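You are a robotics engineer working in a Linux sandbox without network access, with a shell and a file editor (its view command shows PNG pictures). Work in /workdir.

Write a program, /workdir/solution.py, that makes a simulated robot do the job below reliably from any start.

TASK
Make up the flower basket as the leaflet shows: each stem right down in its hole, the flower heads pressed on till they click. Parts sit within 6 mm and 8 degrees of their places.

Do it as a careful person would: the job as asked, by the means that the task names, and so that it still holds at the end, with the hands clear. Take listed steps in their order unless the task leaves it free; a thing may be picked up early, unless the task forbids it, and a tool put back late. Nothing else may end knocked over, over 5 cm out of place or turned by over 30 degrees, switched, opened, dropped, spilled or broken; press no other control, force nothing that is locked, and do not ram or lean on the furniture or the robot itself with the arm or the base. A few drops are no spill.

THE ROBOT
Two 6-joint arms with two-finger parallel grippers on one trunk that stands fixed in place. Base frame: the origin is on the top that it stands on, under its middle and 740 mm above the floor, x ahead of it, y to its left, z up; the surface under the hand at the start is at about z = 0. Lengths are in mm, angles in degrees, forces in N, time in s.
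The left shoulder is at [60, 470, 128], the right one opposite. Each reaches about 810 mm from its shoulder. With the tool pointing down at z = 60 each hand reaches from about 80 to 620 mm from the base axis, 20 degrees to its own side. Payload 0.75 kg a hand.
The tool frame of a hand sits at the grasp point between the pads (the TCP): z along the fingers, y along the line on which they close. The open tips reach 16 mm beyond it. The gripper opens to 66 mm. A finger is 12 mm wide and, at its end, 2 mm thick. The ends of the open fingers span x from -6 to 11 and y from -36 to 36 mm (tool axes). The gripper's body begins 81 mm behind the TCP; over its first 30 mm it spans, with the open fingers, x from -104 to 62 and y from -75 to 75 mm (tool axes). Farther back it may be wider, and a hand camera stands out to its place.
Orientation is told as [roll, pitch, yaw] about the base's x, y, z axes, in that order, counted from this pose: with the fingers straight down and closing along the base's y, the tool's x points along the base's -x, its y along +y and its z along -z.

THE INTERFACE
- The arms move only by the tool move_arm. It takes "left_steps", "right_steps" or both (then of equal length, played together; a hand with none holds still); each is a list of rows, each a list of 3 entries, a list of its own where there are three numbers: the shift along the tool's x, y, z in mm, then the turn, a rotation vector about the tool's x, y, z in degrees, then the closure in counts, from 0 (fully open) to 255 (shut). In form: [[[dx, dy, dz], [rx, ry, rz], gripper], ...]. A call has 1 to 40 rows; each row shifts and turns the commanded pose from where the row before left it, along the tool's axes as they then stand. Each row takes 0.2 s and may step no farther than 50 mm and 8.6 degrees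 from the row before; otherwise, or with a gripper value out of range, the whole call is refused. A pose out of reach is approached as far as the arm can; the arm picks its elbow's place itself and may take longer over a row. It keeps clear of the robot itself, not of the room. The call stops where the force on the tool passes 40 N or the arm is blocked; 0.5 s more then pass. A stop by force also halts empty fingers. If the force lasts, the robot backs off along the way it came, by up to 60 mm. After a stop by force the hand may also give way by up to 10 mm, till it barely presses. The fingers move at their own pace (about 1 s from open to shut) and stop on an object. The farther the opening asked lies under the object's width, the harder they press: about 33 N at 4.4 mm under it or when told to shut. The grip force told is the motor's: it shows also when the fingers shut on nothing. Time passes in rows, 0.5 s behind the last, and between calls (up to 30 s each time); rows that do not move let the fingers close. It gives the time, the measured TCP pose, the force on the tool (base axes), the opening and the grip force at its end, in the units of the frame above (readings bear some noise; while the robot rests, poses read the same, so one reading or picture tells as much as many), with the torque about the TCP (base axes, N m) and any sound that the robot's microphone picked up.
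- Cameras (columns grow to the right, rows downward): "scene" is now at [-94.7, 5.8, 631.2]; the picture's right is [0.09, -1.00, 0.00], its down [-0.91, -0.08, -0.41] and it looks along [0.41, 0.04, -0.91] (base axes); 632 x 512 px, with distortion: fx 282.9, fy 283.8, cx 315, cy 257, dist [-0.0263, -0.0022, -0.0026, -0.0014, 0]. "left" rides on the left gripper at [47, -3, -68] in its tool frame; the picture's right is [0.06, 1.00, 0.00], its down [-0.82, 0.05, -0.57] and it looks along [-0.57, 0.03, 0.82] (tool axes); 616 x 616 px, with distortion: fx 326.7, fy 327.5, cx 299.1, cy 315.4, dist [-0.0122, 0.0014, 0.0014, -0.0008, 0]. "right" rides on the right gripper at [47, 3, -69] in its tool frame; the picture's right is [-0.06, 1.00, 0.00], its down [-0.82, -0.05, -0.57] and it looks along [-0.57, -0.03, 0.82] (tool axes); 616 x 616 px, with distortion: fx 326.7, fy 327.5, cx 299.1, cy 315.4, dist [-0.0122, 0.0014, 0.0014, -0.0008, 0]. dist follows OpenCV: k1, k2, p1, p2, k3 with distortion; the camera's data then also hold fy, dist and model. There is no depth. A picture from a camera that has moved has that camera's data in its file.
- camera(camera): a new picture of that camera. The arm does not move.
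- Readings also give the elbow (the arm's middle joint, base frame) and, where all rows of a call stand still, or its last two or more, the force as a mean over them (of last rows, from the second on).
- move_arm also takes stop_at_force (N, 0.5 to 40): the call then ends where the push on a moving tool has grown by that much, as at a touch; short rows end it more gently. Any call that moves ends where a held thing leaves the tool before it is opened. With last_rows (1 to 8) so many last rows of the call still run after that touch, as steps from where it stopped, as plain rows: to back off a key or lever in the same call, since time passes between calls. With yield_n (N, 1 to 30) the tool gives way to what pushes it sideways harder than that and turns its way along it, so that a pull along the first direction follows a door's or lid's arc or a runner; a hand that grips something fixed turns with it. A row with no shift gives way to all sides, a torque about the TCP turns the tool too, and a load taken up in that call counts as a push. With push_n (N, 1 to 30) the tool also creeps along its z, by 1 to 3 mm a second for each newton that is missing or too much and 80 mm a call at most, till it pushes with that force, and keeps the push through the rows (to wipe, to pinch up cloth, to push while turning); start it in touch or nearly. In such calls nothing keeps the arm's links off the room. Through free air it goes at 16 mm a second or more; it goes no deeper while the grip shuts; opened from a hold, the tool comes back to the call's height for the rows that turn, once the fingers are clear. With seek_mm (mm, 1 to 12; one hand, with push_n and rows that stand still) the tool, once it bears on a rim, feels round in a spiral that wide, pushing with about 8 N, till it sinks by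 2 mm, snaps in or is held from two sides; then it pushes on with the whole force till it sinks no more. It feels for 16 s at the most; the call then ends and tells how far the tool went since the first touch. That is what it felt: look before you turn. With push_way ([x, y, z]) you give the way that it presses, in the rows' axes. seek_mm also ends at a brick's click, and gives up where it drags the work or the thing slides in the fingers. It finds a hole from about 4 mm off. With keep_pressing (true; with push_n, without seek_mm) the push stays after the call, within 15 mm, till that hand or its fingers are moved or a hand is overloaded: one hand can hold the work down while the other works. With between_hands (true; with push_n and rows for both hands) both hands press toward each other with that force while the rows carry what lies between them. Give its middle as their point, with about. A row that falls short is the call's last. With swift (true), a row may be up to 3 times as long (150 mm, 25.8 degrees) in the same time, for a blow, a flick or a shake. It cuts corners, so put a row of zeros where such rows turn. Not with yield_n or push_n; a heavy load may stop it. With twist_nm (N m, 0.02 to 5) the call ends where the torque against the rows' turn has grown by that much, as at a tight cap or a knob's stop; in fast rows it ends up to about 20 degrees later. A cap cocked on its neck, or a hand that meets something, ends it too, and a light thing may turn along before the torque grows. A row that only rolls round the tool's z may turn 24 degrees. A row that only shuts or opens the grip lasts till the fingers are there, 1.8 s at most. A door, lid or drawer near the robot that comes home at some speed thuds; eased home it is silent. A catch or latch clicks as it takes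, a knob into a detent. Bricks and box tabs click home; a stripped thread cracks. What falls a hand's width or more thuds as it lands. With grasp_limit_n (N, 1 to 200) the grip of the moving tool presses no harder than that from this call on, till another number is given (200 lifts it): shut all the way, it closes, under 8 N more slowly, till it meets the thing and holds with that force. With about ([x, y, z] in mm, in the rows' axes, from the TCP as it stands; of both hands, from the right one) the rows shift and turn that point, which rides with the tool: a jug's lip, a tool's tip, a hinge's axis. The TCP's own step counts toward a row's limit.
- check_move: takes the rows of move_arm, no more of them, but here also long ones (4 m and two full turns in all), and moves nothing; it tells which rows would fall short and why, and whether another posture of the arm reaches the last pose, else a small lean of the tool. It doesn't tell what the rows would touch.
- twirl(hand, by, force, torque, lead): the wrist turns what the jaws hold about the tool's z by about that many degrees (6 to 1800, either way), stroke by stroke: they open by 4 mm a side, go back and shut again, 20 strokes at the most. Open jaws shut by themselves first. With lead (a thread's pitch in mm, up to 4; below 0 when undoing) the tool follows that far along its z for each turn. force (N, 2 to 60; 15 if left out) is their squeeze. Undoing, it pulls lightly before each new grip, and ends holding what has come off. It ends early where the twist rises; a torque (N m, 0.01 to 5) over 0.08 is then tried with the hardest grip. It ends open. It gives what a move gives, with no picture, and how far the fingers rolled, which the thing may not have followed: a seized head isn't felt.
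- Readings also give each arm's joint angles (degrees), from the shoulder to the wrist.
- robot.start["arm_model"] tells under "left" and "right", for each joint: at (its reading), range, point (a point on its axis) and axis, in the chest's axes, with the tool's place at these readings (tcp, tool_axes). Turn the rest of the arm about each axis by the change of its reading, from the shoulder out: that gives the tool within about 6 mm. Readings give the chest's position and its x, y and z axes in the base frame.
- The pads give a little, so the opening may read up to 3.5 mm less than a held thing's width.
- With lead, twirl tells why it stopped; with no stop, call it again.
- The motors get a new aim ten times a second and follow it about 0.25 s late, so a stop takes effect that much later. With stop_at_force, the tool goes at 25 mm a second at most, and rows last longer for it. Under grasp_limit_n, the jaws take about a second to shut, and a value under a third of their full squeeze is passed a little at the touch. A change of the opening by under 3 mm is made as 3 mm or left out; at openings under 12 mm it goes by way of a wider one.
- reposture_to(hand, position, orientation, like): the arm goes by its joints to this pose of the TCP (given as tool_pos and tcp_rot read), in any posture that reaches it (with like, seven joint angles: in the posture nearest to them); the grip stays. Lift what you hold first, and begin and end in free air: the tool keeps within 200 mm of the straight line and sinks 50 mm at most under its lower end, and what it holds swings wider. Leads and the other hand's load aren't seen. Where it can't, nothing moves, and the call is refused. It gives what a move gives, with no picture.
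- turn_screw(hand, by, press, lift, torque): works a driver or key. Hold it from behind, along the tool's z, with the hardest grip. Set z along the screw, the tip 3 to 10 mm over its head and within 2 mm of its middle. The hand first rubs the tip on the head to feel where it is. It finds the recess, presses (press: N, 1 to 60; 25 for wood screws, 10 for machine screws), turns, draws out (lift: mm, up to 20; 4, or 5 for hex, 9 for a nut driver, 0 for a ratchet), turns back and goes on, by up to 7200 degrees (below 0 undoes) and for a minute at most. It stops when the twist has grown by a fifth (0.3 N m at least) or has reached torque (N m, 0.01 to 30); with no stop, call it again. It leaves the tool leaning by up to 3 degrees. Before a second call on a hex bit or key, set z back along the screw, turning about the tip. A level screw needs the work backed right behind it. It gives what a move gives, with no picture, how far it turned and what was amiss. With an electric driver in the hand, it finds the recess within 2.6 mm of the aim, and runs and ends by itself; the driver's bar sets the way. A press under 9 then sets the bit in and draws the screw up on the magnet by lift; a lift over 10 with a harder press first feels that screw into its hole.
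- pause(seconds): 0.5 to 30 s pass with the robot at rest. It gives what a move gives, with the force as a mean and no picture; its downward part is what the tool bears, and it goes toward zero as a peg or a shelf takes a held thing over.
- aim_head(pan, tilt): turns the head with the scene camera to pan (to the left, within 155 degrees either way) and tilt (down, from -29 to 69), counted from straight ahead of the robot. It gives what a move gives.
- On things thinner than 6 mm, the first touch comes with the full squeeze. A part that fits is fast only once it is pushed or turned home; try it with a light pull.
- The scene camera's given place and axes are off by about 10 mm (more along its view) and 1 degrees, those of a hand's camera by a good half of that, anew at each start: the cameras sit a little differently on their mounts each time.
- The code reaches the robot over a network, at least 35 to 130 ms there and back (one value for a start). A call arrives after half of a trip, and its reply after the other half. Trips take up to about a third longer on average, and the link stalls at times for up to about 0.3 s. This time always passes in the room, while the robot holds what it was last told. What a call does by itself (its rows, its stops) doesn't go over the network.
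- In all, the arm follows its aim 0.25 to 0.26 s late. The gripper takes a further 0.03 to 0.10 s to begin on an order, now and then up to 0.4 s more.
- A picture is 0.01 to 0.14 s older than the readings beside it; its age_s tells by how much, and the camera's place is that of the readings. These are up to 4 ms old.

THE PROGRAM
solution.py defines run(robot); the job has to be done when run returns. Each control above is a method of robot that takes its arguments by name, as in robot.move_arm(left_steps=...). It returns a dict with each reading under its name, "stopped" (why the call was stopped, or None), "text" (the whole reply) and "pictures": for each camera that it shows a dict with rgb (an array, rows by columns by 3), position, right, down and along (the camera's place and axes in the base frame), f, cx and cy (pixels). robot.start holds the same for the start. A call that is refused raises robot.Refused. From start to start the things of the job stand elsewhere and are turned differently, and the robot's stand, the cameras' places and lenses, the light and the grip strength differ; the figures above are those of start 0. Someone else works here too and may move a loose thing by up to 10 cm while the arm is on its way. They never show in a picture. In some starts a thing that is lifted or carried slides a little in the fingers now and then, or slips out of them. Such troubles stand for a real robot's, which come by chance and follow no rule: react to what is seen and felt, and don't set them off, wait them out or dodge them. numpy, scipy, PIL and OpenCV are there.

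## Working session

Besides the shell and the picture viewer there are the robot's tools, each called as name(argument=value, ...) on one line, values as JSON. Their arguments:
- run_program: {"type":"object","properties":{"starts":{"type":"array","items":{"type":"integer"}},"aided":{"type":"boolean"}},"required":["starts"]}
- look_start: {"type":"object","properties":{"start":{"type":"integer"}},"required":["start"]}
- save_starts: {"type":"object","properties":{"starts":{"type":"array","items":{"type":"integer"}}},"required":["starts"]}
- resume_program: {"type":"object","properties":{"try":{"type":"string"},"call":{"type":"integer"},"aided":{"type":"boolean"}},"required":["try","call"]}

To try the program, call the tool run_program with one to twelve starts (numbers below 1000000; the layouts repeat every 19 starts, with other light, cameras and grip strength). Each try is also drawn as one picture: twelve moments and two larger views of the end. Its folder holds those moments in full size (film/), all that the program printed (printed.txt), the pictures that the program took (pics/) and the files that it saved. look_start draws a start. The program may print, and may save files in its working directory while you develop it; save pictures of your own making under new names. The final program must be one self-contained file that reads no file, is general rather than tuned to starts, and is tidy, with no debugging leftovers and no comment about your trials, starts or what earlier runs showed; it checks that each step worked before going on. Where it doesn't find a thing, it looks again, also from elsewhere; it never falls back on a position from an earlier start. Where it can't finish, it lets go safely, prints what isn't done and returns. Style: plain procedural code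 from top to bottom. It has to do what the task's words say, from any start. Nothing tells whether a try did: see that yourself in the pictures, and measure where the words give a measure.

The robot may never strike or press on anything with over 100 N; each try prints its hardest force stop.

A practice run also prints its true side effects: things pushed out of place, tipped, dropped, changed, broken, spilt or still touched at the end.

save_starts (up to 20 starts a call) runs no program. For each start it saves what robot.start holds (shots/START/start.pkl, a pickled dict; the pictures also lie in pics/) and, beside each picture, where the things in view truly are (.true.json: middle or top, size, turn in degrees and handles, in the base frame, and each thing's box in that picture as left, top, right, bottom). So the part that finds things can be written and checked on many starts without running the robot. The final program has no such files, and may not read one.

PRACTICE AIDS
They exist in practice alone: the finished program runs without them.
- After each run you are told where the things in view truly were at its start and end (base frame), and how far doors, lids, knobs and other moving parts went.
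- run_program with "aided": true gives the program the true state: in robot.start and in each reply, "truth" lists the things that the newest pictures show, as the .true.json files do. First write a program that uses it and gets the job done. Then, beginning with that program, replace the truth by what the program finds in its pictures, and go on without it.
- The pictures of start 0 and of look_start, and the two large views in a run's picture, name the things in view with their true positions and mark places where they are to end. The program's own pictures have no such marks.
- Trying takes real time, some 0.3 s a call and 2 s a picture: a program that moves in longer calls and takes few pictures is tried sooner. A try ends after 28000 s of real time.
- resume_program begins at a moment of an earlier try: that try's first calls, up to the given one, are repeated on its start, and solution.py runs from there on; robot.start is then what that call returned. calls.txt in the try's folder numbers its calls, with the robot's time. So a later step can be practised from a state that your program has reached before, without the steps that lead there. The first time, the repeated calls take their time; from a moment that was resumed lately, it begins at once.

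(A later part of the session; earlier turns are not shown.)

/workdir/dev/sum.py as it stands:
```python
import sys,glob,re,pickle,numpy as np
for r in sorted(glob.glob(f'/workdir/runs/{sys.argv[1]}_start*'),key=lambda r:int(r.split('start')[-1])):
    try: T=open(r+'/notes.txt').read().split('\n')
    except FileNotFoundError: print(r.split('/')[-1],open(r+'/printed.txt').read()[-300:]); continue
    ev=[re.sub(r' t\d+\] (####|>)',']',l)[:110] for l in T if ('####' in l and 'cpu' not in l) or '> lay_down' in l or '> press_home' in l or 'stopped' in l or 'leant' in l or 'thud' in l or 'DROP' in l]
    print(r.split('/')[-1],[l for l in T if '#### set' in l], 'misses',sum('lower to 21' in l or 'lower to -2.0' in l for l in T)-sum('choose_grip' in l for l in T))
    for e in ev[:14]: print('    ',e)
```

run_program(starts=[23,33,37,25,20,29,30,31,36,22,40,46], aided=true)

```text
start 23: the program ran to its end; ended at 774 s after 657 calls; force stops 0; side effects: none; picture: runs/026_start23/film.png
truly, at the start (base frame, mm): foam-filled basket middle [323.0, 31.0, 31.0], turned -89.0 degrees; short stem middle [267.0, -132.0, 44.0], turned -90.0 degrees; long stem middle [325.0, -132.0, 59.0], turned -90.0 degrees; leaf sprig middle [248.0, -291.0, 50.0], turned -62.0 degrees; short stem middle [267.0, -187.0, 44.0], turned -90.0 degrees; long stem middle [325.0, -187.0, 59.0], turned -90.0 degrees; leaf sprig middle [325.0, -297.0, 48.0], turned -90.0 degrees; short stem middle [267.0, -242.0, 44.0], turned -90.0 degrees; long stem middle [325.0, -242.0, 59.0], turned -90.0 degrees; leaf sprig middle [419.0, -327.0, 10.0], turned 158.0 degrees; lily middle [396.0, -28.0, 12.0], turned 142.0 degrees; cosmos head middle [280.0, 347.0, 17.0],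 turned -85.0 degrees; pompom head middle [353.0, 354.0, 24.0], turned -85.0 degrees; cosmos head middle [286.0, 277.0, 17.0], turned -85.0 degrees; pompom head middle [360.0, 284.0, 24.0], turned -85.0 degrees; cosmos head middle [293.0, 207.0, 17.0], turned -85.0 degrees
truly, at the end (base frame, mm): foam-filled basket middle [322.0, 31.0, 31.0], turned -89.0 degrees; short stem middle [266.0, 30.0, 62.0], turned -79.0 degrees; long stem middle [304.0, 62.0, 77.0], turned -88.0 degrees; leaf sprig middle [383.0, 32.0, 66.0], turned 111.0 degrees; short stem middle [350.0, -17.0, 62.0], turned -80.0 degrees; long stem middle [305.0, 2.0, 77.0], turned -74.0 degrees; leaf sprig middle [291.0, 84.0, 66.0], turned -53.0 degrees; long stem middle [356.0, 32.0, 77.0], turned -88.0 degrees; leaf sprig middle [292.0, -24.0, 66.0], turned 154.0 degrees; lily middle [323.0, 33.0, 107.0], turned 47.0 degrees; cosmos head middle [349.0, 79.0, 107.0], turned -141.0 degrees; pompom head middle [303.0, 64.0, 144.0], turned -126.0 degrees; cosmos head middle [348.0, -16.0, 107.0], turned -106.0 degrees; pompom head middle [306.0, 4.0, 144.0], turned -115.0 degrees; cosmos head middle [266.0, 31.0, 107.0], turned -72.0 degrees; pompom head middle [355.0, 34.0, 144.0], turned -99.0 degrees
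set 16 snaps 6 cpu 53 wall 1575

start 33: the program ran to its end; ended at 767 s after 639 calls; force stops 0; side effects: none; picture: runs/026_start33/film.png
truly, at the start (base frame, mm): foam-filled basket middle [302.0, 32.0, 31.0], turned -84.0 degrees; short stem middle [267.0, -133.0, 44.0], turned -90.0 degrees; long stem middle [325.0, -132.0, 59.0], turned -90.0 degrees; leaf sprig middle [250.0, -297.0, 44.0], turned 77.0 degrees; short stem middle [267.0, -188.0, 44.0], turned -90.0 degrees; long stem middle [325.0, -187.0, 59.0], turned -90.0 degrees; leaf sprig middle [352.0, -318.0, 50.0], turned -40.0 degrees; short stem middle [267.0, -243.0, 44.0], turned -90.0 degrees; long stem middle [325.0, -242.0, 59.0], turned -90.0 degrees; leaf sprig middle [438.0, -74.0, 10.0], turned -31.0 degrees; lily middle [425.0, -155.0, 12.0], turned -168.0 degrees; cosmos head middle [264.0, 360.0, 17.0], turned -87.0 degrees; pompom head middle [338.0, 364.0, 24.0], turned -87.0 degrees; cosmos head middle [269.0, 290.0, 17.0], turned -87.0 degrees; pompom head middle [342.0, 294.0, 24.0], turned -87.0 degrees; cosmos head middle [273.0, 220.0, 17.0], turned -87.0 degrees
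truly, at the end (base frame, mm): foam-filled basket middle [304.0, 36.0, 31.0], turned -85.0 degrees; short stem middle [329.0, 86.0, 62.0], turned -89.0 degrees; long stem middle [284.0, 66.0, 77.0], turned -76.0 degrees; leaf sprig middle [366.0, 40.0, 66.0], turned 171.0 degrees; short stem middle [336.0, -10.0, 62.0], turned -92.0 degrees; long stem middle [290.0, 5.0, 77.0], turned -69.0 degrees; leaf sprig middle [268.0, 86.0, 66.0], turned 3.0 degrees; short stem middle [249.0, 31.0, 62.0], turned -98.0 degrees; long stem middle [339.0, 39.0, 77.0], turned -108.0 degrees; leaf sprig middle [277.0, -21.0, 66.0], turned 83.0 degrees; lily middle [306.0, 37.0, 107.0], turned 180.0 degrees; cosmos head middle [251.0, 32.0, 107.0], turned -137.0 degrees; pompom head middle [284.0, 67.0, 144.0], turned -116.0 degrees; cosmos head middle [336.0, -10.0, 107.0], turned -107.0 degrees; pompom head middle [340.0, 41.0, 144.0], turned -105.0 degrees; cosmos head middle [329.0, 86.0, 107.0], turned -116.0 degrees
set 16 snaps 6 cpu 49 wall 1528

start 37: the program ran to its end; ended at 819 s after 652 calls; force stops 0; side effects: none; picture: runs/026_start37/film.png
truly, at the start (base frame, mm): foam-filled basket middle [283.0, 15.0, 31.0], turned -100.0 degrees; short stem middle [196.0, -127.0, 44.0], turned -92.0 degrees; long stem middle [254.0, -129.0, 59.0], turned -92.0 degrees; leaf sprig middle [380.0, -21.0, 44.0], turned -81.0 degrees; short stem middle [194.0, -182.0, 44.0], turned -92.0 degrees; long stem middle [252.0, -184.0, 59.0], turned -92.0 degrees; leaf sprig middle [283.0, -317.0, 44.0], turned -8.0 degrees; short stem middle [193.0, -237.0, 44.0], turned -92.0 degrees; long stem middle [251.0, -239.0, 59.0], turned -92.0 degrees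; leaf sprig middle [350.0, -266.0, 10.0], turned -176.0 degrees; lily middle [309.0, -185.0, 89.0], turned -91.0 degrees; cosmos head middle [231.0, 326.0, 17.0], turned -87.0 degrees; pompom head middle [305.0, 331.0, 24.0], turned -87.0 degrees; cosmos head middle [235.0, 257.0, 17.0], turned -87.0 degrees; pompom head middle [309.0, 261.0, 24.0], turned -87.0 degrees; cosmos head middle [239.0, 187.0, 17.0], turned -87.0 degrees
truly, at the end (base frame, mm): foam-filled basket middle [284.0, 17.0, 31.0], turned -100.0 degrees; short stem middle [319.0, 60.0, 62.0], turned -84.0 degrees; long stem middle [272.0, 50.0, 77.0], turned -30.0 degrees; leaf sprig middle [244.0, -30.0, 66.0], turned -51.0 degrees; short stem middle [303.0, -36.0, 62.0], turned 25.0 degrees; long stem middle [318.0, 12.0, 77.0], turned -80.0 degrees; leaf sprig middle [346.0, 6.0, 66.0], turned -50.0 degrees; short stem middle [228.0, 27.0, 62.0], turned 2.0 degrees; long stem middle [261.0, -9.0, 77.0], turned -95.0 degrees; leaf sprig middle [264.0, 75.0, 66.0], turned 126.0 degrees; lily middle [283.0, 14.0, 107.0], turned -115.0 degrees; cosmos head middle [318.0, 60.0, 107.0], turned -148.0 degrees; pompom head middle [271.0, 51.0, 144.0], turned -110.0 degrees; cosmos head middle [303.0, -36.0, 107.0], turned -112.0 degrees; pompom head middle [260.0, -7.0, 144.0], turned -112.0 degrees; cosmos head middle [227.0, 27.0, 107.0], turned -61.0 degrees
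set 16 snaps 6 cpu 53 wall 1647

start 25: the program ran to its end; ended at 736 s after 614 calls; force stops 0; side effects: none; picture: runs/026_start25/film.png
truly, at the start (base frame, mm): foam-filled basket middle [338.0, -6.0, 31.0], turned -92.0 degrees; short stem middle [277.0, -178.0, 44.0], turned -92.0 degrees; long stem middle [335.0, -180.0, 59.0], turned -92.0 degrees; leaf sprig middle [271.0, -343.0, 48.0], turned -92.0 degrees; short stem middle [275.0, -233.0, 44.0], turned -92.0 degrees; long stem middle [333.0, -235.0, 59.0], turned -92.0 degrees; leaf sprig middle [355.0, -517.0, 10.0], turned -109.0 degrees; short stem middle [273.0, -288.0, 44.0], turned -92.0 degrees; long stem middle [331.0, -290.0, 59.0], turned -92.0 degrees; leaf sprig middle [555.0, -231.0, 11.0], turned 128.0 degrees; lily middle [446.0, -194.0, 12.0], turned -162.0 degrees; cosmos head middle [289.0, 285.0, 17.0], turned -90.0 degrees; pompom head middle [363.0, 285.0, 24.0], turned -90.0 degrees; cosmos head middle [289.0, 215.0, 17.0], turned -90.0 degrees; pompom head middle [363.0, 215.0, 24.0], turned -90.0 degrees; cosmos head middle [289.0, 145.0, 17.0], turned -90.0 degrees
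truly, at the end (base frame, mm): foam-filled basket middle [339.0, -6.0, 31.0], turned -92.0 degrees; short stem middle [365.0, -56.0, 62.0], turned -82.0 degrees; long stem middle [320.0, -34.0, 77.0], turned -79.0 degrees; leaf sprig middle [309.0, 49.0, 66.0], turned -48.0 degrees; short stem middle [283.0, -4.0, 62.0], turned -85.0 degrees; long stem middle [374.0, -7.0, 77.0], turned -109.0 degrees; leaf sprig middle [400.0, -7.0, 66.0], turned -18.0 degrees; short stem middle [368.0, 42.0, 62.0], turned -78.0 degrees; long stem middle [321.0, 26.0, 77.0], turned -46.0 degrees; leaf sprig middle [306.0, -58.0, 66.0], turned -103.0 degrees; lily middle [341.0, -4.0, 107.0], turned -26.0 degrees; cosmos head middle [365.0, -56.0, 107.0], turned -106.0 degrees; pompom head middle [319.0, 27.0, 144.0], turned -117.0 degrees; cosmos head middle [367.0, 44.0, 107.0], turned -73.0 degrees; pompom head middle [320.0, -32.0, 144.0], turned -117.0 degrees; cosmos head middle [283.0, -4.0, 107.0], turned -57.0 degrees
Trouble: the lily is not where it was
set 16 snaps 6 cpu 45 wall 1510

start 20: the program ran to its end; ended at 733 s after 603 calls; force stops 0; side effects: none; picture: runs/026_start20/film.png
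truly, at the start (base frame, mm): foam-filled basket middle [274.0, -11.0, 31.0], turned -86.0 degrees; short stem middle [227.0, -191.0, 44.0], turned -106.0 degrees; long stem middle [282.0, -207.0, 59.0], turned -106.0 degrees; leaf sprig middle [181.0, -349.0, 48.0], turned -106.0 degrees; short stem middle [211.0, -244.0, 44.0], turned -106.0 degrees; long stem middle [267.0, -260.0, 59.0], turned -106.0 degrees; leaf sprig middle [237.0, -366.0, 48.0], turned -106.0 degrees; short stem middle [196.0, -297.0, 44.0], turned -106.0 degrees; long stem middle [252.0, -313.0, 59.0], turned -106.0 degrees; leaf sprig middle [320.0, -361.0, 50.0], turned 75.0 degrees; lily middle [341.0, -193.0, 12.0], turned 67.0 degrees; cosmos head middle [225.0, 295.0, 17.0], turned -93.0 degrees; pompom head middle [299.0, 291.0, 24.0], turned -93.0 degrees; cosmos head middle [221.0, 226.0, 17.0], turned -93.0 degrees; pompom head middle [295.0, 221.0, 24.0], turned -93.0 degrees; cosmos head middle [217.0, 156.0, 17.0], turned -93.0 degrees
truly, at the end (base frame, mm): foam-filled basket middle [275.0, -9.0, 31.0], turned -87.0 degrees; short stem middle [300.0, 41.0, 62.0], turned -100.0 degrees; long stem middle [255.0, 21.0, 77.0], turned -85.0 degrees; leaf sprig middle [337.0, -7.0, 66.0], turned 31.0 degrees; long stem middle [309.0, -6.0, 77.0], turned -101.0 degrees; leaf sprig middle [240.0, 43.0, 66.0], turned -144.0 degrees; short stem middle [305.0, -57.0, 62.0], turned -15.0 degrees; long stem middle [259.0, -39.0, 77.0], turned -91.0 degrees; leaf sprig middle [247.0, -65.0, 66.0], turned -94.0 degrees; lily middle [275.0, -11.0, 107.0], turned 155.0 degrees; cosmos head middle [300.0, 41.0, 107.0], turned -132.0 degrees; pompom head middle [307.0, -5.0, 144.0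], turned -116.0 degrees; cosmos head middle [305.0, -57.0, 107.0], turned -96.0 degrees; pompom head middle [260.0, -37.0, 144.0], turned -112.0 degrees; cosmos head middle [219.0, -13.0, 107.0], turned 19.0 degrees; pompom head middle [255.0, 23.0, 144.0], turned -171.0 degrees
Trouble: the pompom head is not where it was
set 16 snaps 6 cpu 47 wall 1526

start 29: the program ran to its end; ended at 730 s after 577 calls; force stops 0; side effects: none; picture: runs/026_start29/film.png
truly, at the start (base frame, mm): foam-filled basket middle [266.0, 10.0, 31.0], turned -106.0 degrees; short stem middle [203.0, -137.0, 44.0], turned -91.0 degrees; long stem middle [261.0, -138.0, 59.0], turned -91.0 degrees; leaf sprig middle [199.0, -302.0, 48.0], turned -91.0 degrees; short stem middle [202.0, -192.0, 44.0], turned -91.0 degrees; long stem middle [260.0, -193.0, 59.0], turned -91.0 degrees; leaf sprig middle [257.0, -303.0, 48.0], turned -91.0 degrees; short stem middle [201.0, -247.0, 44.0], turned -91.0 degrees; long stem middle [259.0, -248.0, 59.0], turned -91.0 degrees; leaf sprig middle [345.0, -336.0, 10.0], turned -48.0 degrees; lily middle [317.0, -195.0, 89.0], turned -91.0 degrees; cosmos head middle [213.0, 328.0, 17.0], turned -79.0 degrees; pompom head middle [286.0, 341.0, 24.0], turned -79.0 degrees; cosmos head middle [226.0, 259.0, 17.0], turned -79.0 degrees; pompom head middle [299.0, 273.0, 24.0], turned -79.0 degrees; cosmos head middle [239.0, 190.0, 17.0], turned -79.0 degrees
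truly, at the end (base frame, mm): foam-filled basket middle [267.0, 11.0, 31.0], turned -105.0 degrees; short stem middle [307.0, 50.0, 62.0], turned -85.0 degrees; long stem middle [257.0, 45.0, 77.0], turned -45.0 degrees; leaf sprig middle [326.0, -5.0, 66.0], turned -153.0 degrees; short stem middle [212.0, 25.0, 62.0], turned -12.0 degrees; long stem middle [299.0, 2.0, 77.0], turned -94.0 degrees; leaf sprig middle [252.0, 70.0, 66.0], turned -105.0 degrees; short stem middle [281.0, -43.0, 62.0], turned 1.0 degrees; long stem middle [242.0, -14.0, 77.0], turned -87.0 degrees; leaf sprig middle [223.0, -33.0, 66.0], turned 171.0 degrees; lily middle [267.0, 8.0, 107.0], turned -114.0 degrees; cosmos head middle [211.0, 24.0, 107.0], turned -78.0 degrees; pompom head middle [297.0, 3.0, 144.0], turned -105.0 degrees; cosmos head middle [282.0, -41.0, 107.0], turned -121.0 degrees; pompom head middle [242.0, -14.0, 144.0], turned -110.0 degrees; cosmos head middle [307.0, 50.0, 107.0], turned -79.0 degrees
set 16 snaps 6 cpu 41 wall 1518

start 30: the program ran to its end; ended at 748 s after 632 calls; force stops 0; side effects: none; picture: runs/026_start30/film.png
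truly, at the start (base frame, mm): foam-filled basket middle [302.0, -75.0, 31.0], turned 100.0 degrees; short stem middle [253.0, -235.0, 44.0], turned -81.0 degrees; long stem middle [311.0, -225.0, 59.0], turned -81.0 degrees; leaf sprig middle [431.0, -404.0, 10.0], turned 154.0 degrees; short stem middle [262.0, -289.0, 44.0], turned -81.0 degrees; long stem middle [319.0, -280.0, 59.0], turned -81.0 degrees; leaf sprig middle [337.0, -388.0, 48.0], turned -81.0 degrees; short stem middle [271.0, -343.0, 44.0], turned -81.0 degrees; long stem middle [328.0, -334.0, 59.0], turned -81.0 degrees; leaf sprig middle [385.0, -325.0, 48.0], turned -81.0 degrees; lily middle [376.0, -271.0, 89.0], turned -81.0 degrees; cosmos head middle [277.0, 226.0, 17.0], turned -86.0 degrees; pompom head middle [350.0, 231.0, 24.0], turned -86.0 degrees; cosmos head middle [281.0, 156.0, 17.0], turned -86.0 degrees; pompom head middle [355.0, 161.0, 24.0], turned -86.0 degrees; cosmos head middle [285.0, 86.0, 17.0], turned -86.0 degrees
truly, at the end (base frame, mm): foam-filled basket middle [303.0, -75.0, 31.0], turned 99.0 degrees; short stem middle [283.0, -127.0, 62.0], turned -67.0 degrees; long stem middle [269.0, -80.0, 77.0], turned -86.0 degrees; leaf sprig middle [242.0, -85.0, 66.0], turned 104.0 degrees; short stem middle [268.0, -31.0, 62.0], turned -74.0 degrees; long stem middle [325.0, -100.0, 77.0], turned -23.0 degrees; leaf sprig middle [326.0, -18.0, 66.0], turned -44.0 degrees; short stem middle [358.0, -66.0, 62.0], turned -66.0 degrees; long stem middle [317.0, -42.0, 77.0], turned -54.0 degrees; leaf sprig middle [342.0, -123.0, 66.0], turned 100.0 degrees; lily middle [305.0, -76.0, 107.0], turned -108.0 degrees; cosmos head middle [283.0, -127.0, 107.0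], turned 166.0 degrees; pompom head middle [269.0, -80.0, 144.0], turned -116.0 degrees; cosmos head middle [268.0, -31.0, 107.0], turned -32.0 degrees; pompom head middle [326.0, -98.0, 144.0], turned -106.0 degrees; cosmos head middle [356.0, -65.0, 107.0], turned -103.0 degrees
Trouble: the long stem is not where it was set
Trouble: the long stem is not where it was set
set 16 snaps 6 cpu 48 wall 1569

start 31: the program ran to its end; ended at 727 s after 589 calls; force stops 0; side effects: none; picture: runs/026_start31/film.png
truly, at the start (base frame, mm): foam-filled basket middle [279.0, -35.0, 31.0], turned -87.0 degrees; short stem middle [221.0, -184.0, 44.0], turned -96.0 degrees; long stem middle [279.0, -190.0, 59.0], turned -96.0 degrees; leaf sprig middle [202.0, -348.0, 48.0], turned -96.0 degrees; short stem middle [215.0, -238.0, 44.0], turned -96.0 degrees; long stem middle [272.0, -245.0, 59.0], turned -96.0 degrees; leaf sprig middle [260.0, -354.0, 48.0], turned -96.0 degrees; short stem middle [209.0, -293.0, 44.0], turned -96.0 degrees; long stem middle [266.0, -299.0, 59.0], turned -96.0 degrees; leaf sprig middle [481.0, -236.0, 10.0], turned -102.0 degrees; lily middle [329.0, -251.0, 89.0], turned -96.0 degrees; cosmos head middle [228.0, 293.0, 17.0], turned -90.0 degrees; pompom head middle [302.0, 293.0, 24.0], turned -90.0 degrees; cosmos head middle [229.0, 223.0, 17.0], turned -90.0 degrees; pompom head middle [303.0, 223.0, 24.0], turned -90.0 degrees; cosmos head middle [229.0, 153.0, 17.0], turned -90.0 degrees
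truly, at the end (base frame, mm): foam-filled basket middle [281.0, -32.0, 31.0], turned -86.0 degrees; short stem middle [306.0, 18.0, 62.0], turned -88.0 degrees; long stem middle [266.0, -64.0, 77.0], turned -46.0 degrees; leaf sprig middle [343.0, -27.0, 66.0], turned 38.0 degrees; short stem middle [224.0, -36.0, 62.0], turned -25.0 degrees; long stem middle [316.0, -30.0, 77.0], turned -63.0 degrees; leaf sprig middle [247.0, 18.0, 66.0], turned -51.0 degrees; short stem middle [312.0, -79.0, 62.0], turned -117.0 degrees; long stem middle [261.0, -4.0, 77.0], turned -70.0 degrees; leaf sprig middle [254.0, -89.0, 66.0], turned 103.0 degrees; lily middle [279.0, -34.0, 107.0], turned -69.0 degrees; cosmos head middle [312.0, -79.0, 107.0], turned -98.0 degrees; pompom head middle [261.0, -4.0, 144.0], turned -124.0 degrees; cosmos head middle [223.0, -36.0, 107.0], turned -79.0 degrees; pompom head middle [316.0, -30.0, 144.0], turned -114.0 degrees; cosmos head middle [306.0, 18.0, 107.0], turned -125.0 degrees
set 16 snaps 6 cpu 45 wall 1532

start 36: the program ran to its end; ended at 858 s after 653 calls; force stops 0; side effects: none; picture: runs/026_start36/film.png
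truly, at the start (base frame, mm): foam-filled basket middle [272.0, 20.0, 31.0], turned -107.0 degrees; short stem middle [267.0, -133.0, 44.0], turned -90.0 degrees; long stem middle [325.0, -132.0, 59.0], turned -90.0 degrees; leaf sprig middle [195.0, -301.0, 10.0], turned 35.0 degrees; short stem middle [267.0, -188.0, 44.0], turned -90.0 degrees; long stem middle [325.0, -187.0, 59.0], turned -90.0 degrees; leaf sprig middle [325.0, -298.0, 48.0], turned -90.0 degrees; short stem middle [267.0, -243.0, 44.0], turned -90.0 degrees; long stem middle [325.0, -242.0, 59.0], turned -90.0 degrees; leaf sprig middle [472.0, -236.0, 44.0], turned 131.0 degrees; lily middle [382.0, -188.0, 89.0], turned -90.0 degrees; cosmos head middle [253.0, 326.0, 17.0], turned -83.0 degrees; pompom head middle [326.0, 334.0, 24.0], turned -83.0 degrees; cosmos head middle [261.0, 256.0, 17.0], turned -83.0 degrees; pompom head middle [335.0, 265.0, 24.0], turned -83.0 degrees; cosmos head middle [269.0, 187.0, 17.0], turned -83.0 degrees
truly, at the end (base frame, mm): foam-filled basket middle [271.0, 21.0, 31.0], turned -108.0 degrees; short stem middle [312.0, 59.0, 62.0], turned -83.0 degrees; long stem middle [244.0, -3.0, 77.0], turned -34.0 degrees; leaf sprig middle [224.0, -21.0, 66.0], turned 166.0 degrees; short stem middle [217.0, 38.0, 62.0], turned -66.0 degrees; long stem middle [303.0, 10.0, 77.0], turned -8.0 degrees; leaf sprig middle [258.0, 82.0, 66.0], turned -50.0 degrees; short stem middle [283.0, -35.0, 62.0], turned -102.0 degrees; long stem middle [262.0, 55.0, 77.0], turned -61.0 degrees; leaf sprig middle [330.0, 2.0, 66.0], turned 175.0 degrees; lily middle [271.0, 21.0, 107.0], turned -91.0 degrees; cosmos head middle [283.0, -34.0, 107.0], turned -114.0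 degrees; pompom head middle [261.0, 54.0, 144.0], turned -118.0 degrees; cosmos head middle [311.0, 61.0, 107.0], turned -38.0 degrees; pompom head middle [241.0, -3.0, 144.0], turned -112.0 degrees; cosmos head middle [215.0, 38.0, 107.0], turned -7.0 degrees
Trouble: the cosmos head was not gripped as planned
set 16 snaps 6 cpu 51 wall 1784

start 22: the program ran to its end; ended at 778 s after 608 calls; force stops 0; side effects: none; picture: runs/026_start22/film.png
truly, at the start (base frame, mm): foam-filled basket middle [327.0, 47.0, 31.0], turned -88.0 degrees; short stem middle [268.0, -131.0, 44.0], turned -92.0 degrees; long stem middle [326.0, -132.0, 59.0], turned -92.0 degrees; leaf sprig middle [263.0, -296.0, 48.0], turned -92.0 degrees; short stem middle [266.0, -186.0, 44.0], turned -92.0 degrees; long stem middle [324.0, -187.0, 59.0], turned -92.0 degrees; leaf sprig middle [436.0, -298.0, 10.0], turned 140.0 degrees; short stem middle [265.0, -241.0, 44.0], turned -92.0 degrees; long stem middle [323.0, -242.0, 59.0], turned -92.0 degrees; leaf sprig middle [305.0, -312.0, 50.0], turned 173.0 degrees; lily middle [381.0, -189.0, 89.0], turned -92.0 degrees; cosmos head middle [290.0, 335.0, 17.0], turned -89.0 degrees; pompom head middle [364.0, 337.0, 24.0], turned -89.0 degrees; cosmos head middle [292.0, 265.0, 17.0], turned -89.0 degrees; pompom head middle [366.0, 267.0, 24.0], turned -89.0 degrees; cosmos head middle [293.0, 195.0, 17.0], turned -89.0 degrees
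truly, at the end (base frame, mm): foam-filled basket middle [326.0, 48.0, 31.0], turned -89.0 degrees; short stem middle [270.0, 47.0, 62.0], turned -76.0 degrees; long stem middle [360.0, 50.0, 77.0], turned -75.0 degrees; leaf sprig middle [293.0, 101.0, 66.0], turned -151.0 degrees; short stem middle [355.0, 1.0, 62.0], turned -91.0 degrees; long stem middle [307.0, 79.0, 77.0], turned -53.0 degrees; leaf sprig middle [387.0, 49.0, 66.0], turned 81.0 degrees; short stem middle [353.0, 97.0, 62.0], turned -110.0 degrees; long stem middle [309.0, 17.0, 77.0], turned -71.0 degrees; leaf sprig middle [295.0, -5.0, 66.0], turned -167.0 degrees; lily middle [324.0, 47.0, 107.0], turned -80.0 degrees; cosmos head middle [270.0, 47.0, 107.0], turned -56.0 degrees; pompom head middle [306.0, 80.0, 144.0], turned -118.0 degrees; cosmos head middle [354.0, 3.0, 107.0], turned -17.0 degrees; pompom head middle [359.0, 51.0, 144.0], turned -117.0 degrees; cosmos head middle [353.0, 97.0, 107.0], turned -138.0 degrees
set 16 snaps 6 cpu 47 wall 1574

start 40: the program ran to its end; ended at 725 s after 598 calls; force stops 0; side effects: none; picture: runs/026_start40/film.png
truly, at the start (base frame, mm): foam-filled basket middle [314.0, 40.0, 31.0], turned -90.0 degrees; short stem middle [262.0, -125.0, 44.0], turned -85.0 degrees; long stem middle [319.0, -119.0, 59.0], turned -85.0 degrees; leaf sprig middle [277.0, -289.0, 48.0], turned -85.0 degrees; short stem middle [267.0, -180.0, 44.0], turned -85.0 degrees; long stem middle [325.0, -174.0, 59.0], turned -85.0 degrees; leaf sprig middle [335.0, -284.0, 48.0], turned -85.0 degrees; short stem middle [272.0, -234.0, 44.0], turned -85.0 degrees; long stem middle [330.0, -229.0, 59.0], turned -85.0 degrees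; leaf sprig middle [387.0, -223.0, 48.0], turned -85.0 degrees; lily middle [381.0, -169.0, 89.0], turned -85.0 degrees; cosmos head middle [267.0, 332.0, 17.0], turned -86.0 degrees; pompom head middle [341.0, 337.0, 24.0], turned -86.0 degrees; cosmos head middle [272.0, 262.0, 17.0], turned -86.0 degrees; pompom head middle [346.0, 267.0, 24.0], turned -86.0 degrees; cosmos head middle [278.0, 192.0, 17.0], turned -86.0 degrees
truly, at the end (base frame, mm): foam-filled basket middle [314.0, 43.0, 31.0], turned -89.0 degrees; short stem middle [258.0, 42.0, 62.0], turned -75.0 degrees; long stem middle [297.0, 14.0, 77.0], turned -45.0 degrees; leaf sprig middle [376.0, 43.0, 66.0], turned -93.0 degrees; short stem middle [342.0, -5.0, 62.0], turned -85.0 degrees; long stem middle [349.0, 43.0, 77.0], turned -105.0 degrees; leaf sprig middle [281.0, 96.0, 66.0], turned -44.0 degrees; short stem middle [341.0, 92.0, 62.0], turned -100.0 degrees; long stem middle [296.0, 72.0, 77.0], turned -73.0 degrees; leaf sprig middle [283.0, -12.0, 66.0], turned -33.0 degrees; lily middle [314.0, 40.0, 107.0], turned -73.0 degrees; cosmos head middle [258.0, 42.0, 107.0], turned -64.0 degrees; pompom head middle [296.0, 73.0, 144.0], turned -116.0 degrees; cosmos head middle [340.0, 93.0, 107.0], turned 138.0 degrees; pompom head middle [297.0, 16.0, 144.0], turned -117.0 degrees; cosmos head middle [342.0, -3.0, 107.0], turned -94.0 degrees
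set 16 snaps 6 cpu 43 wall 1489

start 46: the program ran to its end; ended at 744 s after 640 calls; force stops 0; side effects: none; picture: runs/026_start46/film.png
truly, at the start (base frame, mm): foam-filled basket middle [334.0, 5.0, 31.0], turned -161.0 degrees; short stem middle [273.0, -136.0, 44.0], turned -91.0 degrees; long stem middle [331.0, -136.0, 59.0], turned -91.0 degrees; leaf sprig middle [271.0, -301.0, 48.0], turned -91.0 degrees; short stem middle [272.0, -191.0, 44.0], turned -91.0 degrees; long stem middle [330.0, -191.0, 59.0], turned -91.0 degrees; leaf sprig middle [329.0, -301.0, 48.0], turned -91.0 degrees; short stem middle [271.0, -246.0, 44.0], turned -91.0 degrees; long stem middle [329.0, -246.0, 59.0], turned -91.0 degrees; leaf sprig middle [387.0, -247.0, 48.0], turned -91.0 degrees; lily middle [387.0, -192.0, 89.0], turned -91.0 degrees; cosmos head middle [264.0, 318.0, 17.0], turned -82.0 degrees; pompom head middle [337.0, 329.0, 24.0], turned -82.0 degrees; cosmos head middle [274.0, 249.0, 17.0], turned -82.0 degrees; pompom head middle [347.0, 260.0, 24.0], turned -82.0 degrees; cosmos head middle [284.0, 180.0, 17.0], turned -82.0 degrees
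truly, at the end (base frame, mm): foam-filled basket middle [335.0, 7.0, 31.0], turned -161.0 degrees; short stem middle [390.0, -4.0, 62.0], turned -93.0 degrees; long stem middle [346.0, -27.0, 77.0], turned -30.0 degrees; leaf sprig middle [273.0, 19.0, 66.0], turned -98.0 degrees; short stem middle [316.0, 61.0, 62.0], turned -87.0 degrees; long stem middle [300.0, 15.0, 77.0], turned -75.0 degrees; leaf sprig middle [375.0, 54.0, 66.0], turned -63.0 degrees; short stem middle [297.0, -34.0, 62.0], turned -105.0 degrees; long stem middle [357.0, 33.0, 77.0], turned -84.0 degrees; leaf sprig middle [355.0, -52.0, 66.0], turned 146.0 degrees; lily middle [336.0, 7.0, 107.0], turned -75.0 degrees; cosmos head middle [297.0, -33.0, 107.0], turned -88.0 degrees; pompom head middle [300.0, 17.0, 144.0], turned -106.0 degrees; cosmos head middle [316.0, 61.0, 107.0], turned -96.0 degrees; pompom head middle [357.0, 34.0, 144.0], turned -95.0 degrees; cosmos head middle [390.0, -4.0, 107.0], turned -43.0 degrees
set 16 snaps 6 cpu 44 wall 1570
```

```bash
cd /workdir; cp -r src dev/src_026; python dev/sum.py 026; sed -i "s/02\[1-4\]_start/026_start/" /tmp/a.py; for s in 30; do grep -B4 -A22 "not where it was set" runs/026_start$s/notes.txt | head -60 | cut -c1-170; done; grep -B3 -A12 "not gripped" runs/026_start36/notes.txt | cut -c1-170
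```

```text
026_start20 ['[602 t733] #### set 16 snaps 6 cpu 47 wall 1526'] misses -1
     [430] Trouble: the pompom head is not where it was
026_start22 ['[607 t778] #### set 16 snaps 6 cpu 47 wall 1574'] misses -1
     [136] lay_down 
026_start23 ['[656 t774] #### set 16 snaps 6 cpu 53 wall 1575'] misses -2
     [145] lay_down 
     [598] lay_down 
026_start25 ['[613 t736] #### set 16 snaps 6 cpu 45 wall 1510'] misses -1
     [548] Trouble: the lily is not where it was
026_start29 ['[577 t730] #### set 16 snaps 6 cpu 41 wall 1518'] misses 0
026_start30 ['[631 t748] #### set 16 snaps 6 cpu 48 wall 1569'] misses 0
     [502] Trouble: the long stem is not where it was set
     [520] Trouble: the long stem is not where it was set
026_start31 ['[588 t727] #### set 16 snaps 6 cpu 45 wall 1532'] misses 0
026_start33 ['[638 t767] #### set 16 snaps 6 cpu 49 wall 1528'] misses -1
     [145] lay_down 
026_start36 ['[651 t858] #### set 16 snaps 6 cpu 51 wall 1784'] misses -2
     [142] lay_down 
     [389] Trouble: the cosmos head was not gripped as planned
026_start37 ['[650 t819] #### set 16 snaps 6 cpu 53 wall 1647'] misses -2
     [109] lay_down 
     [160] lay_down 
026_start40 ['[598 t724] #### set 16 snaps 6 cpu 43 wall 1489'] misses 1
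026_start46 ['[640 t744] #### set 16 snaps 6 cpu 44 wall 1570'] misses 3
[487 t571] choose_grip == pompom head [354.25 234.72  22.97] tilt 0.1 hold ['left', 24.0, 20.0, 9.0] worth 8.5 open 54 lean 20 
[490 t574] settle 0.93 pompom head [353.76 234.66  22.32] tilt 0.6 true-est [-3.76 -3.66  1.68] tilt 0 z [4.0, 44.0] 
[495 t583] pick_up width 23.4 
[502 t592] settle 0.33 long stem [276.13 -76.56  76.77] tilt 0.4 true-est [-8.13 -3.44  0.23] tilt 0 z [22.0, 131.0] 
[502 t592] #### Trouble: the long stem is not where it was set
[502 t592] > take_stock 
[507 t599] > check_basket 
[513 t605] settle 0.97 cosmos head [ 290.21 -122.9   108.77] tilt 0.2 true-est [-7.21 -4.1  -1.77] tilt 0 z [94.0, 119.0] 
[513 t605] settle 0.92 cosmos head [275.1  -28.12 108.42] tilt 1.1 true-est [-7.1  -2.88 -1.42] tilt 0 z [94.0, 119.0] 
[513 t605] settle 0.91 cosmos head [362.1  -61.23 108.92] tilt 2.1 true-est [-6.1  -3.77 -1.92] tilt 2 z [93.0, 120.0] 
[513 t605] settle 0.97 pompom head [332.28 -93.81 144.84] tilt 2.4 true-est [-6.28 -4.19 -0.84] tilt 2 z [123.0, 164.0] 
[513 t605] settle 0.91 leaf sprig [330.94 -13.87  68.79] tilt 3.6 true-est [-4.94 -4.13 -2.79] tilt 2 z [21.0, 111.0] 
[513 t605] settle 0.85 leaf sprig [ 348.09 -119.35   67.47] tilt 1.2 true-est [-6.09 -3.65 -1.47] tilt 0 z [22.0, 110.0] 
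[513 t605] settle 0.75 long stem [275.58 -76.61  76.88] tilt 0.3 true-est [-7.58 -3.39  0.12] tilt 0 z [22.0, 131.0] 
[513 t605] settle 0.57 long stem [321.36 -40.4   76.67] tilt 1.9 true-est [-6.36 -2.6   0.33] tilt 1 z [22.0, 131.0] 
[513 t605] settle 0.93 leaf sprig [248.86 -82.24  67.38] tilt 0.6 true-est [-6.86 -2.76 -1.38] tilt 0 z [22.0, 110.0] 
[520 t614] settle 0.28 long stem [276.4  -76.71  77.  ] tilt 0.5 true-est [-8.4  -3.29  0.  ] tilt 0 z [22.0, 131.0] 
[520 t614] #### Trouble: the long stem is not where it was set
[520 t614] > take_stock 
[525 t620] > check_basket 
[531 t626] settle 0.97 cosmos head [ 290.21 -122.86  109.01] tilt 0.4 true-est [-7.21 -4.14 -2.01] tilt 0 z [94.0, 119.0] 
[531 t626] settle 0.88 cosmos head [274.87 -28.01 108.62] tilt 1.5 true-est [-6.87 -2.99 -1.62] tilt 0 z [94.0, 119.0] 
[531 t626] settle 0.90 cosmos head [361.93 -61.07 109.  ] tilt 2.2 true-est [-5.93 -3.93 -2.  ] tilt 2 z [93.0, 120.0] 
[531 t626] settle 0.97 pompom head [332.07 -93.75 144.78] tilt 2.7 true-est [-6.07 -4.25 -0.78] tilt 2 z [123.0, 164.0] 
[531 t626] settle 0.92 leaf sprig [330.7  -14.13  69.74] tilt 4.0 true-est [-4.7  -3.87 -3.74] tilt 2 z [21.0, 111.0] 
[531 t626] settle 0.88 leaf sprig [ 348.11 -119.52   67.68] tilt 2.0 true-est [-6.11 -3.48 -1.68] tilt 0 z [22.0, 110.0] 
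[531 t626] settle 0.77 long stem [275.34 -76.44  76.1 ] tilt 0.5 true-est [-7.34 -3.56  0.9 ] tilt 0 z [22.0, 131.0] 
[531 t626] settle 0.67 long stem [320.97 -40.69  76.96] tilt 2.2 true-est [-5.97 -2.31  0.04] tilt 1 z [22.0, 131.0] 
[531 t626] settle 0.93 leaf sprig [249.04 -81.8   66.95] tilt 1.4 true-est [-7.04 -3.2  -0.95] tilt 0 z [22.0, 110.0] 
[538 t634] settle 0.43 long stem [276.26 -76.35  76.32] tilt 0.6 true-est [-8.26 -3.65  0.68] tilt 0 z [22.0, 131.0] 
[538 t634] settle 0.91 pompom head [270.65 -76.97 195.8 ] tilt 1.1 true-est [-6.65 -4.03  0.2 ] tilt 1 z [176.0, 216.0] 
[538 t634] measure foot in seat [ 4.12 -0.29 50.8 ] tilt 1.0 in hand [12.21  0.12 37.33] basket [310.57 -70.56   0.07] width 23.1 
[538 t634] hover hole 1 worth 9.0 q [68.48 34.73 54.39  0.23 71.46 -2.13] 
[546 t644] settle 0.55 long stem [275.94 -76.71  76.24] tilt 0.9 true-est [-7.94 -3.29  0.76] tilt 0 z [22.0, 131.0] 
[546 t644] settle 0.94 pompom head [274.29 -76.55 158.64] tilt 0.8 true-est [-7.29 -3.45  1.36] tilt 1 z [140.0, 180.0] 
[546 t644] measure foot in seat [ 0.54 -0.17 14.29] tilt 1.3 in hand [12.92 -0.35 37.58] basket [310.47 -70.86   0.09] width 29.7 
[547 t646] come_to miss [ 0.11 -0.32  1.58] 
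[548 t647] lower to -2.0: [-0.01  0.82 -0.28] F [  7.2 -18.3   4.2] 
!! 552 heard: snap
[553 t654] relax load 12.0 snaps 5 
[380 t505] settle 0.87 long stem [247.1   -0.91  77.45] tilt 2.1 true-est [-3.1  -2.09 -0.45] tilt 2 z [22.0, 131.0] 
[380 t505] choose_grip == cosmos head [264.41 257.53  16.48] tilt 0.0 hold ['left', 18.0, 10.0, 9.0] worth 6.8 open 66 lean 10 
[383 t509] settle 0.92 cosmos head [264.36 257.07  16.58] tilt 0.1 true-est [-3.36 -1.07  0.42] tilt 0 z [4.0, 29.0] 
[389 t520] #### Trouble: the cosmos head was not gripped as planned
[389 t520] > take_stock 
[392 t524] > seek cosmos head
[398 t533] search cosmos head [293.78 242.57  16.92] tilt 0.0 worth 1.68 true-est [-3.78 -0.57  0.08] tilt 0 z [4.0, 29.0] 
[398 t533] choose_grip == cosmos head [256.18 326.85  16.52] tilt 0.0 hold ['left', 18.0, 10.0, 9.0] worth 6.7 open 66 lean 10 
[401 t538] settle 0.92 cosmos head [256.09 326.6   16.6 ] tilt 0.1 true-est [-3.09 -0.6   0.4 ] tilt 0 z [4.0, 29.0] 
[406 t547] pick_up width 31.5 
[413 t554] settle 0.90 short stem [285.68 -32.1   63.86] tilt 0.5 true-est [-2.68 -1.9  -1.86] tilt 0 z [22.0, 101.0] 
[413 t554] settle 0.90 cosmos head [285.39 -33.75 162.19] tilt 0.4 true-est [-4.39 -0.25  0.81] tilt 0 z [150.0, 176.0] 
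[413 t554] measure foot in seat [ 2.41  0.08 55.16] tilt 0.4 in hand [ 5.74  0.35 23.78] basket [274.46  22.36   0.14] width 31.5 
[413 t554] hover hole 4 worth 8.8 q [ 64.95  34.91  58.78   2.67  76.95 -14.45] 
[423 t570] settle 0.88 short stem [285.57 -32.65  62.04] tilt 0.4 true-est [-2.57 -1.35 -0.04] tilt 0 z [22.0, 101.0] 
[423 t570] settle 0.92 cosmos head [285.85 -30.45 123.15] tilt 0.9 true-est [-2.85 -1.55  1.85] tilt 1 z [112.0, 138.0] 
```

View /workdir/runs/026_start33/film.png

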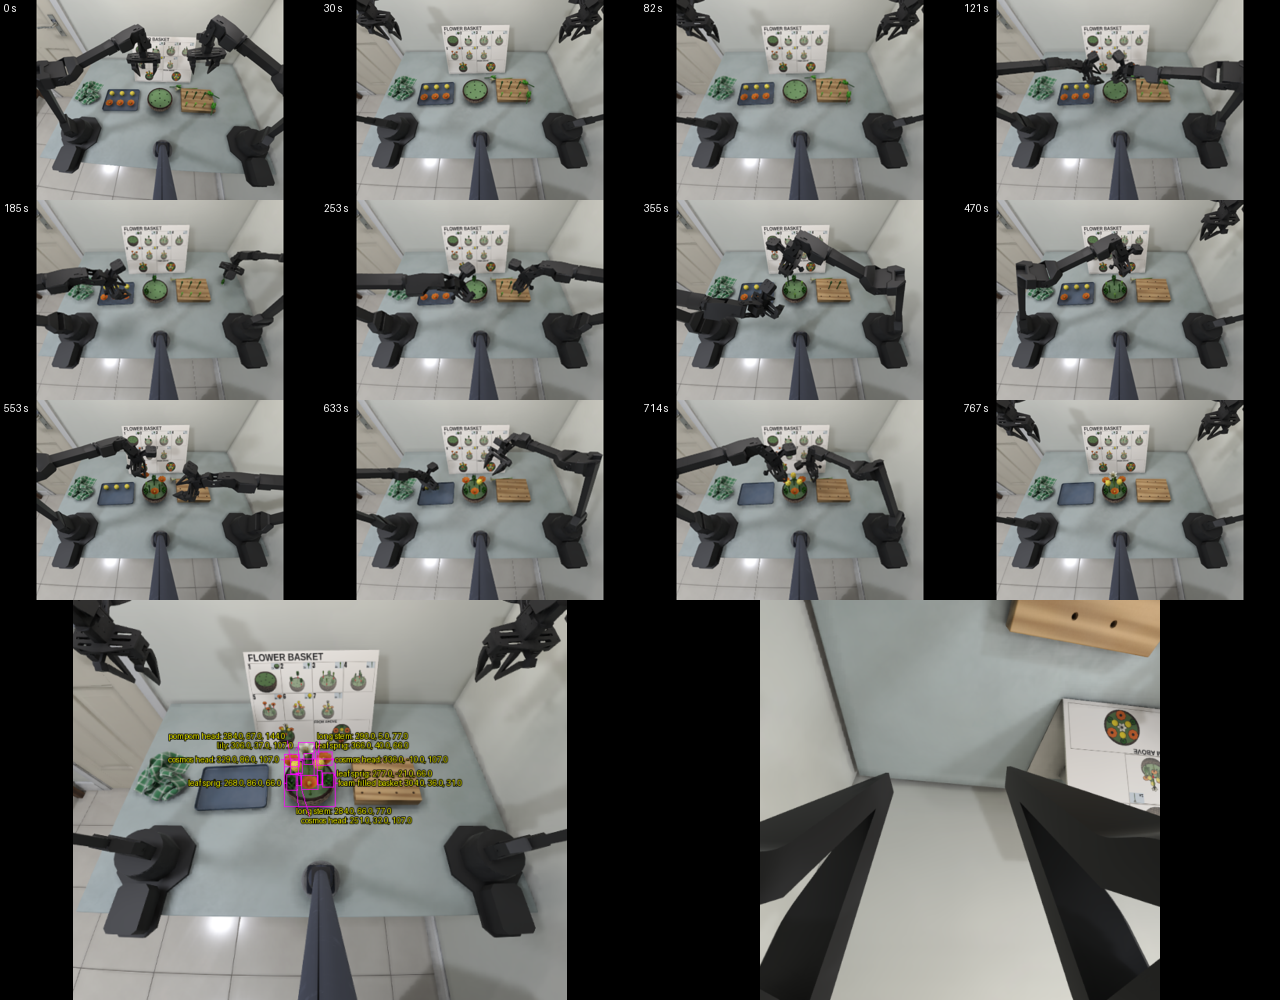

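```bash
cd /workdir && wc -l src/* && cat dev/build.sh
```

```text
  150 src/10_geometry.py
  183 src/20_arm.py
   89 src/30_camera.py
  119 src/40_calibrate.py
  113 src/50_things.py
  422 src/55_vision.py
  208 src/60_plan.py
  216 src/70_survey.py
  169 src/75_grips.py
  416 src/80_job.py
 2085 total
#!/bin/bash
cd /workdir; if [ "$1" = final ]; then cat src/*.py > solution.py; else cat src/*.py dev/devlib.py dev/${1:-e17}.py > solution.py; fi; python -c "import solution"
```

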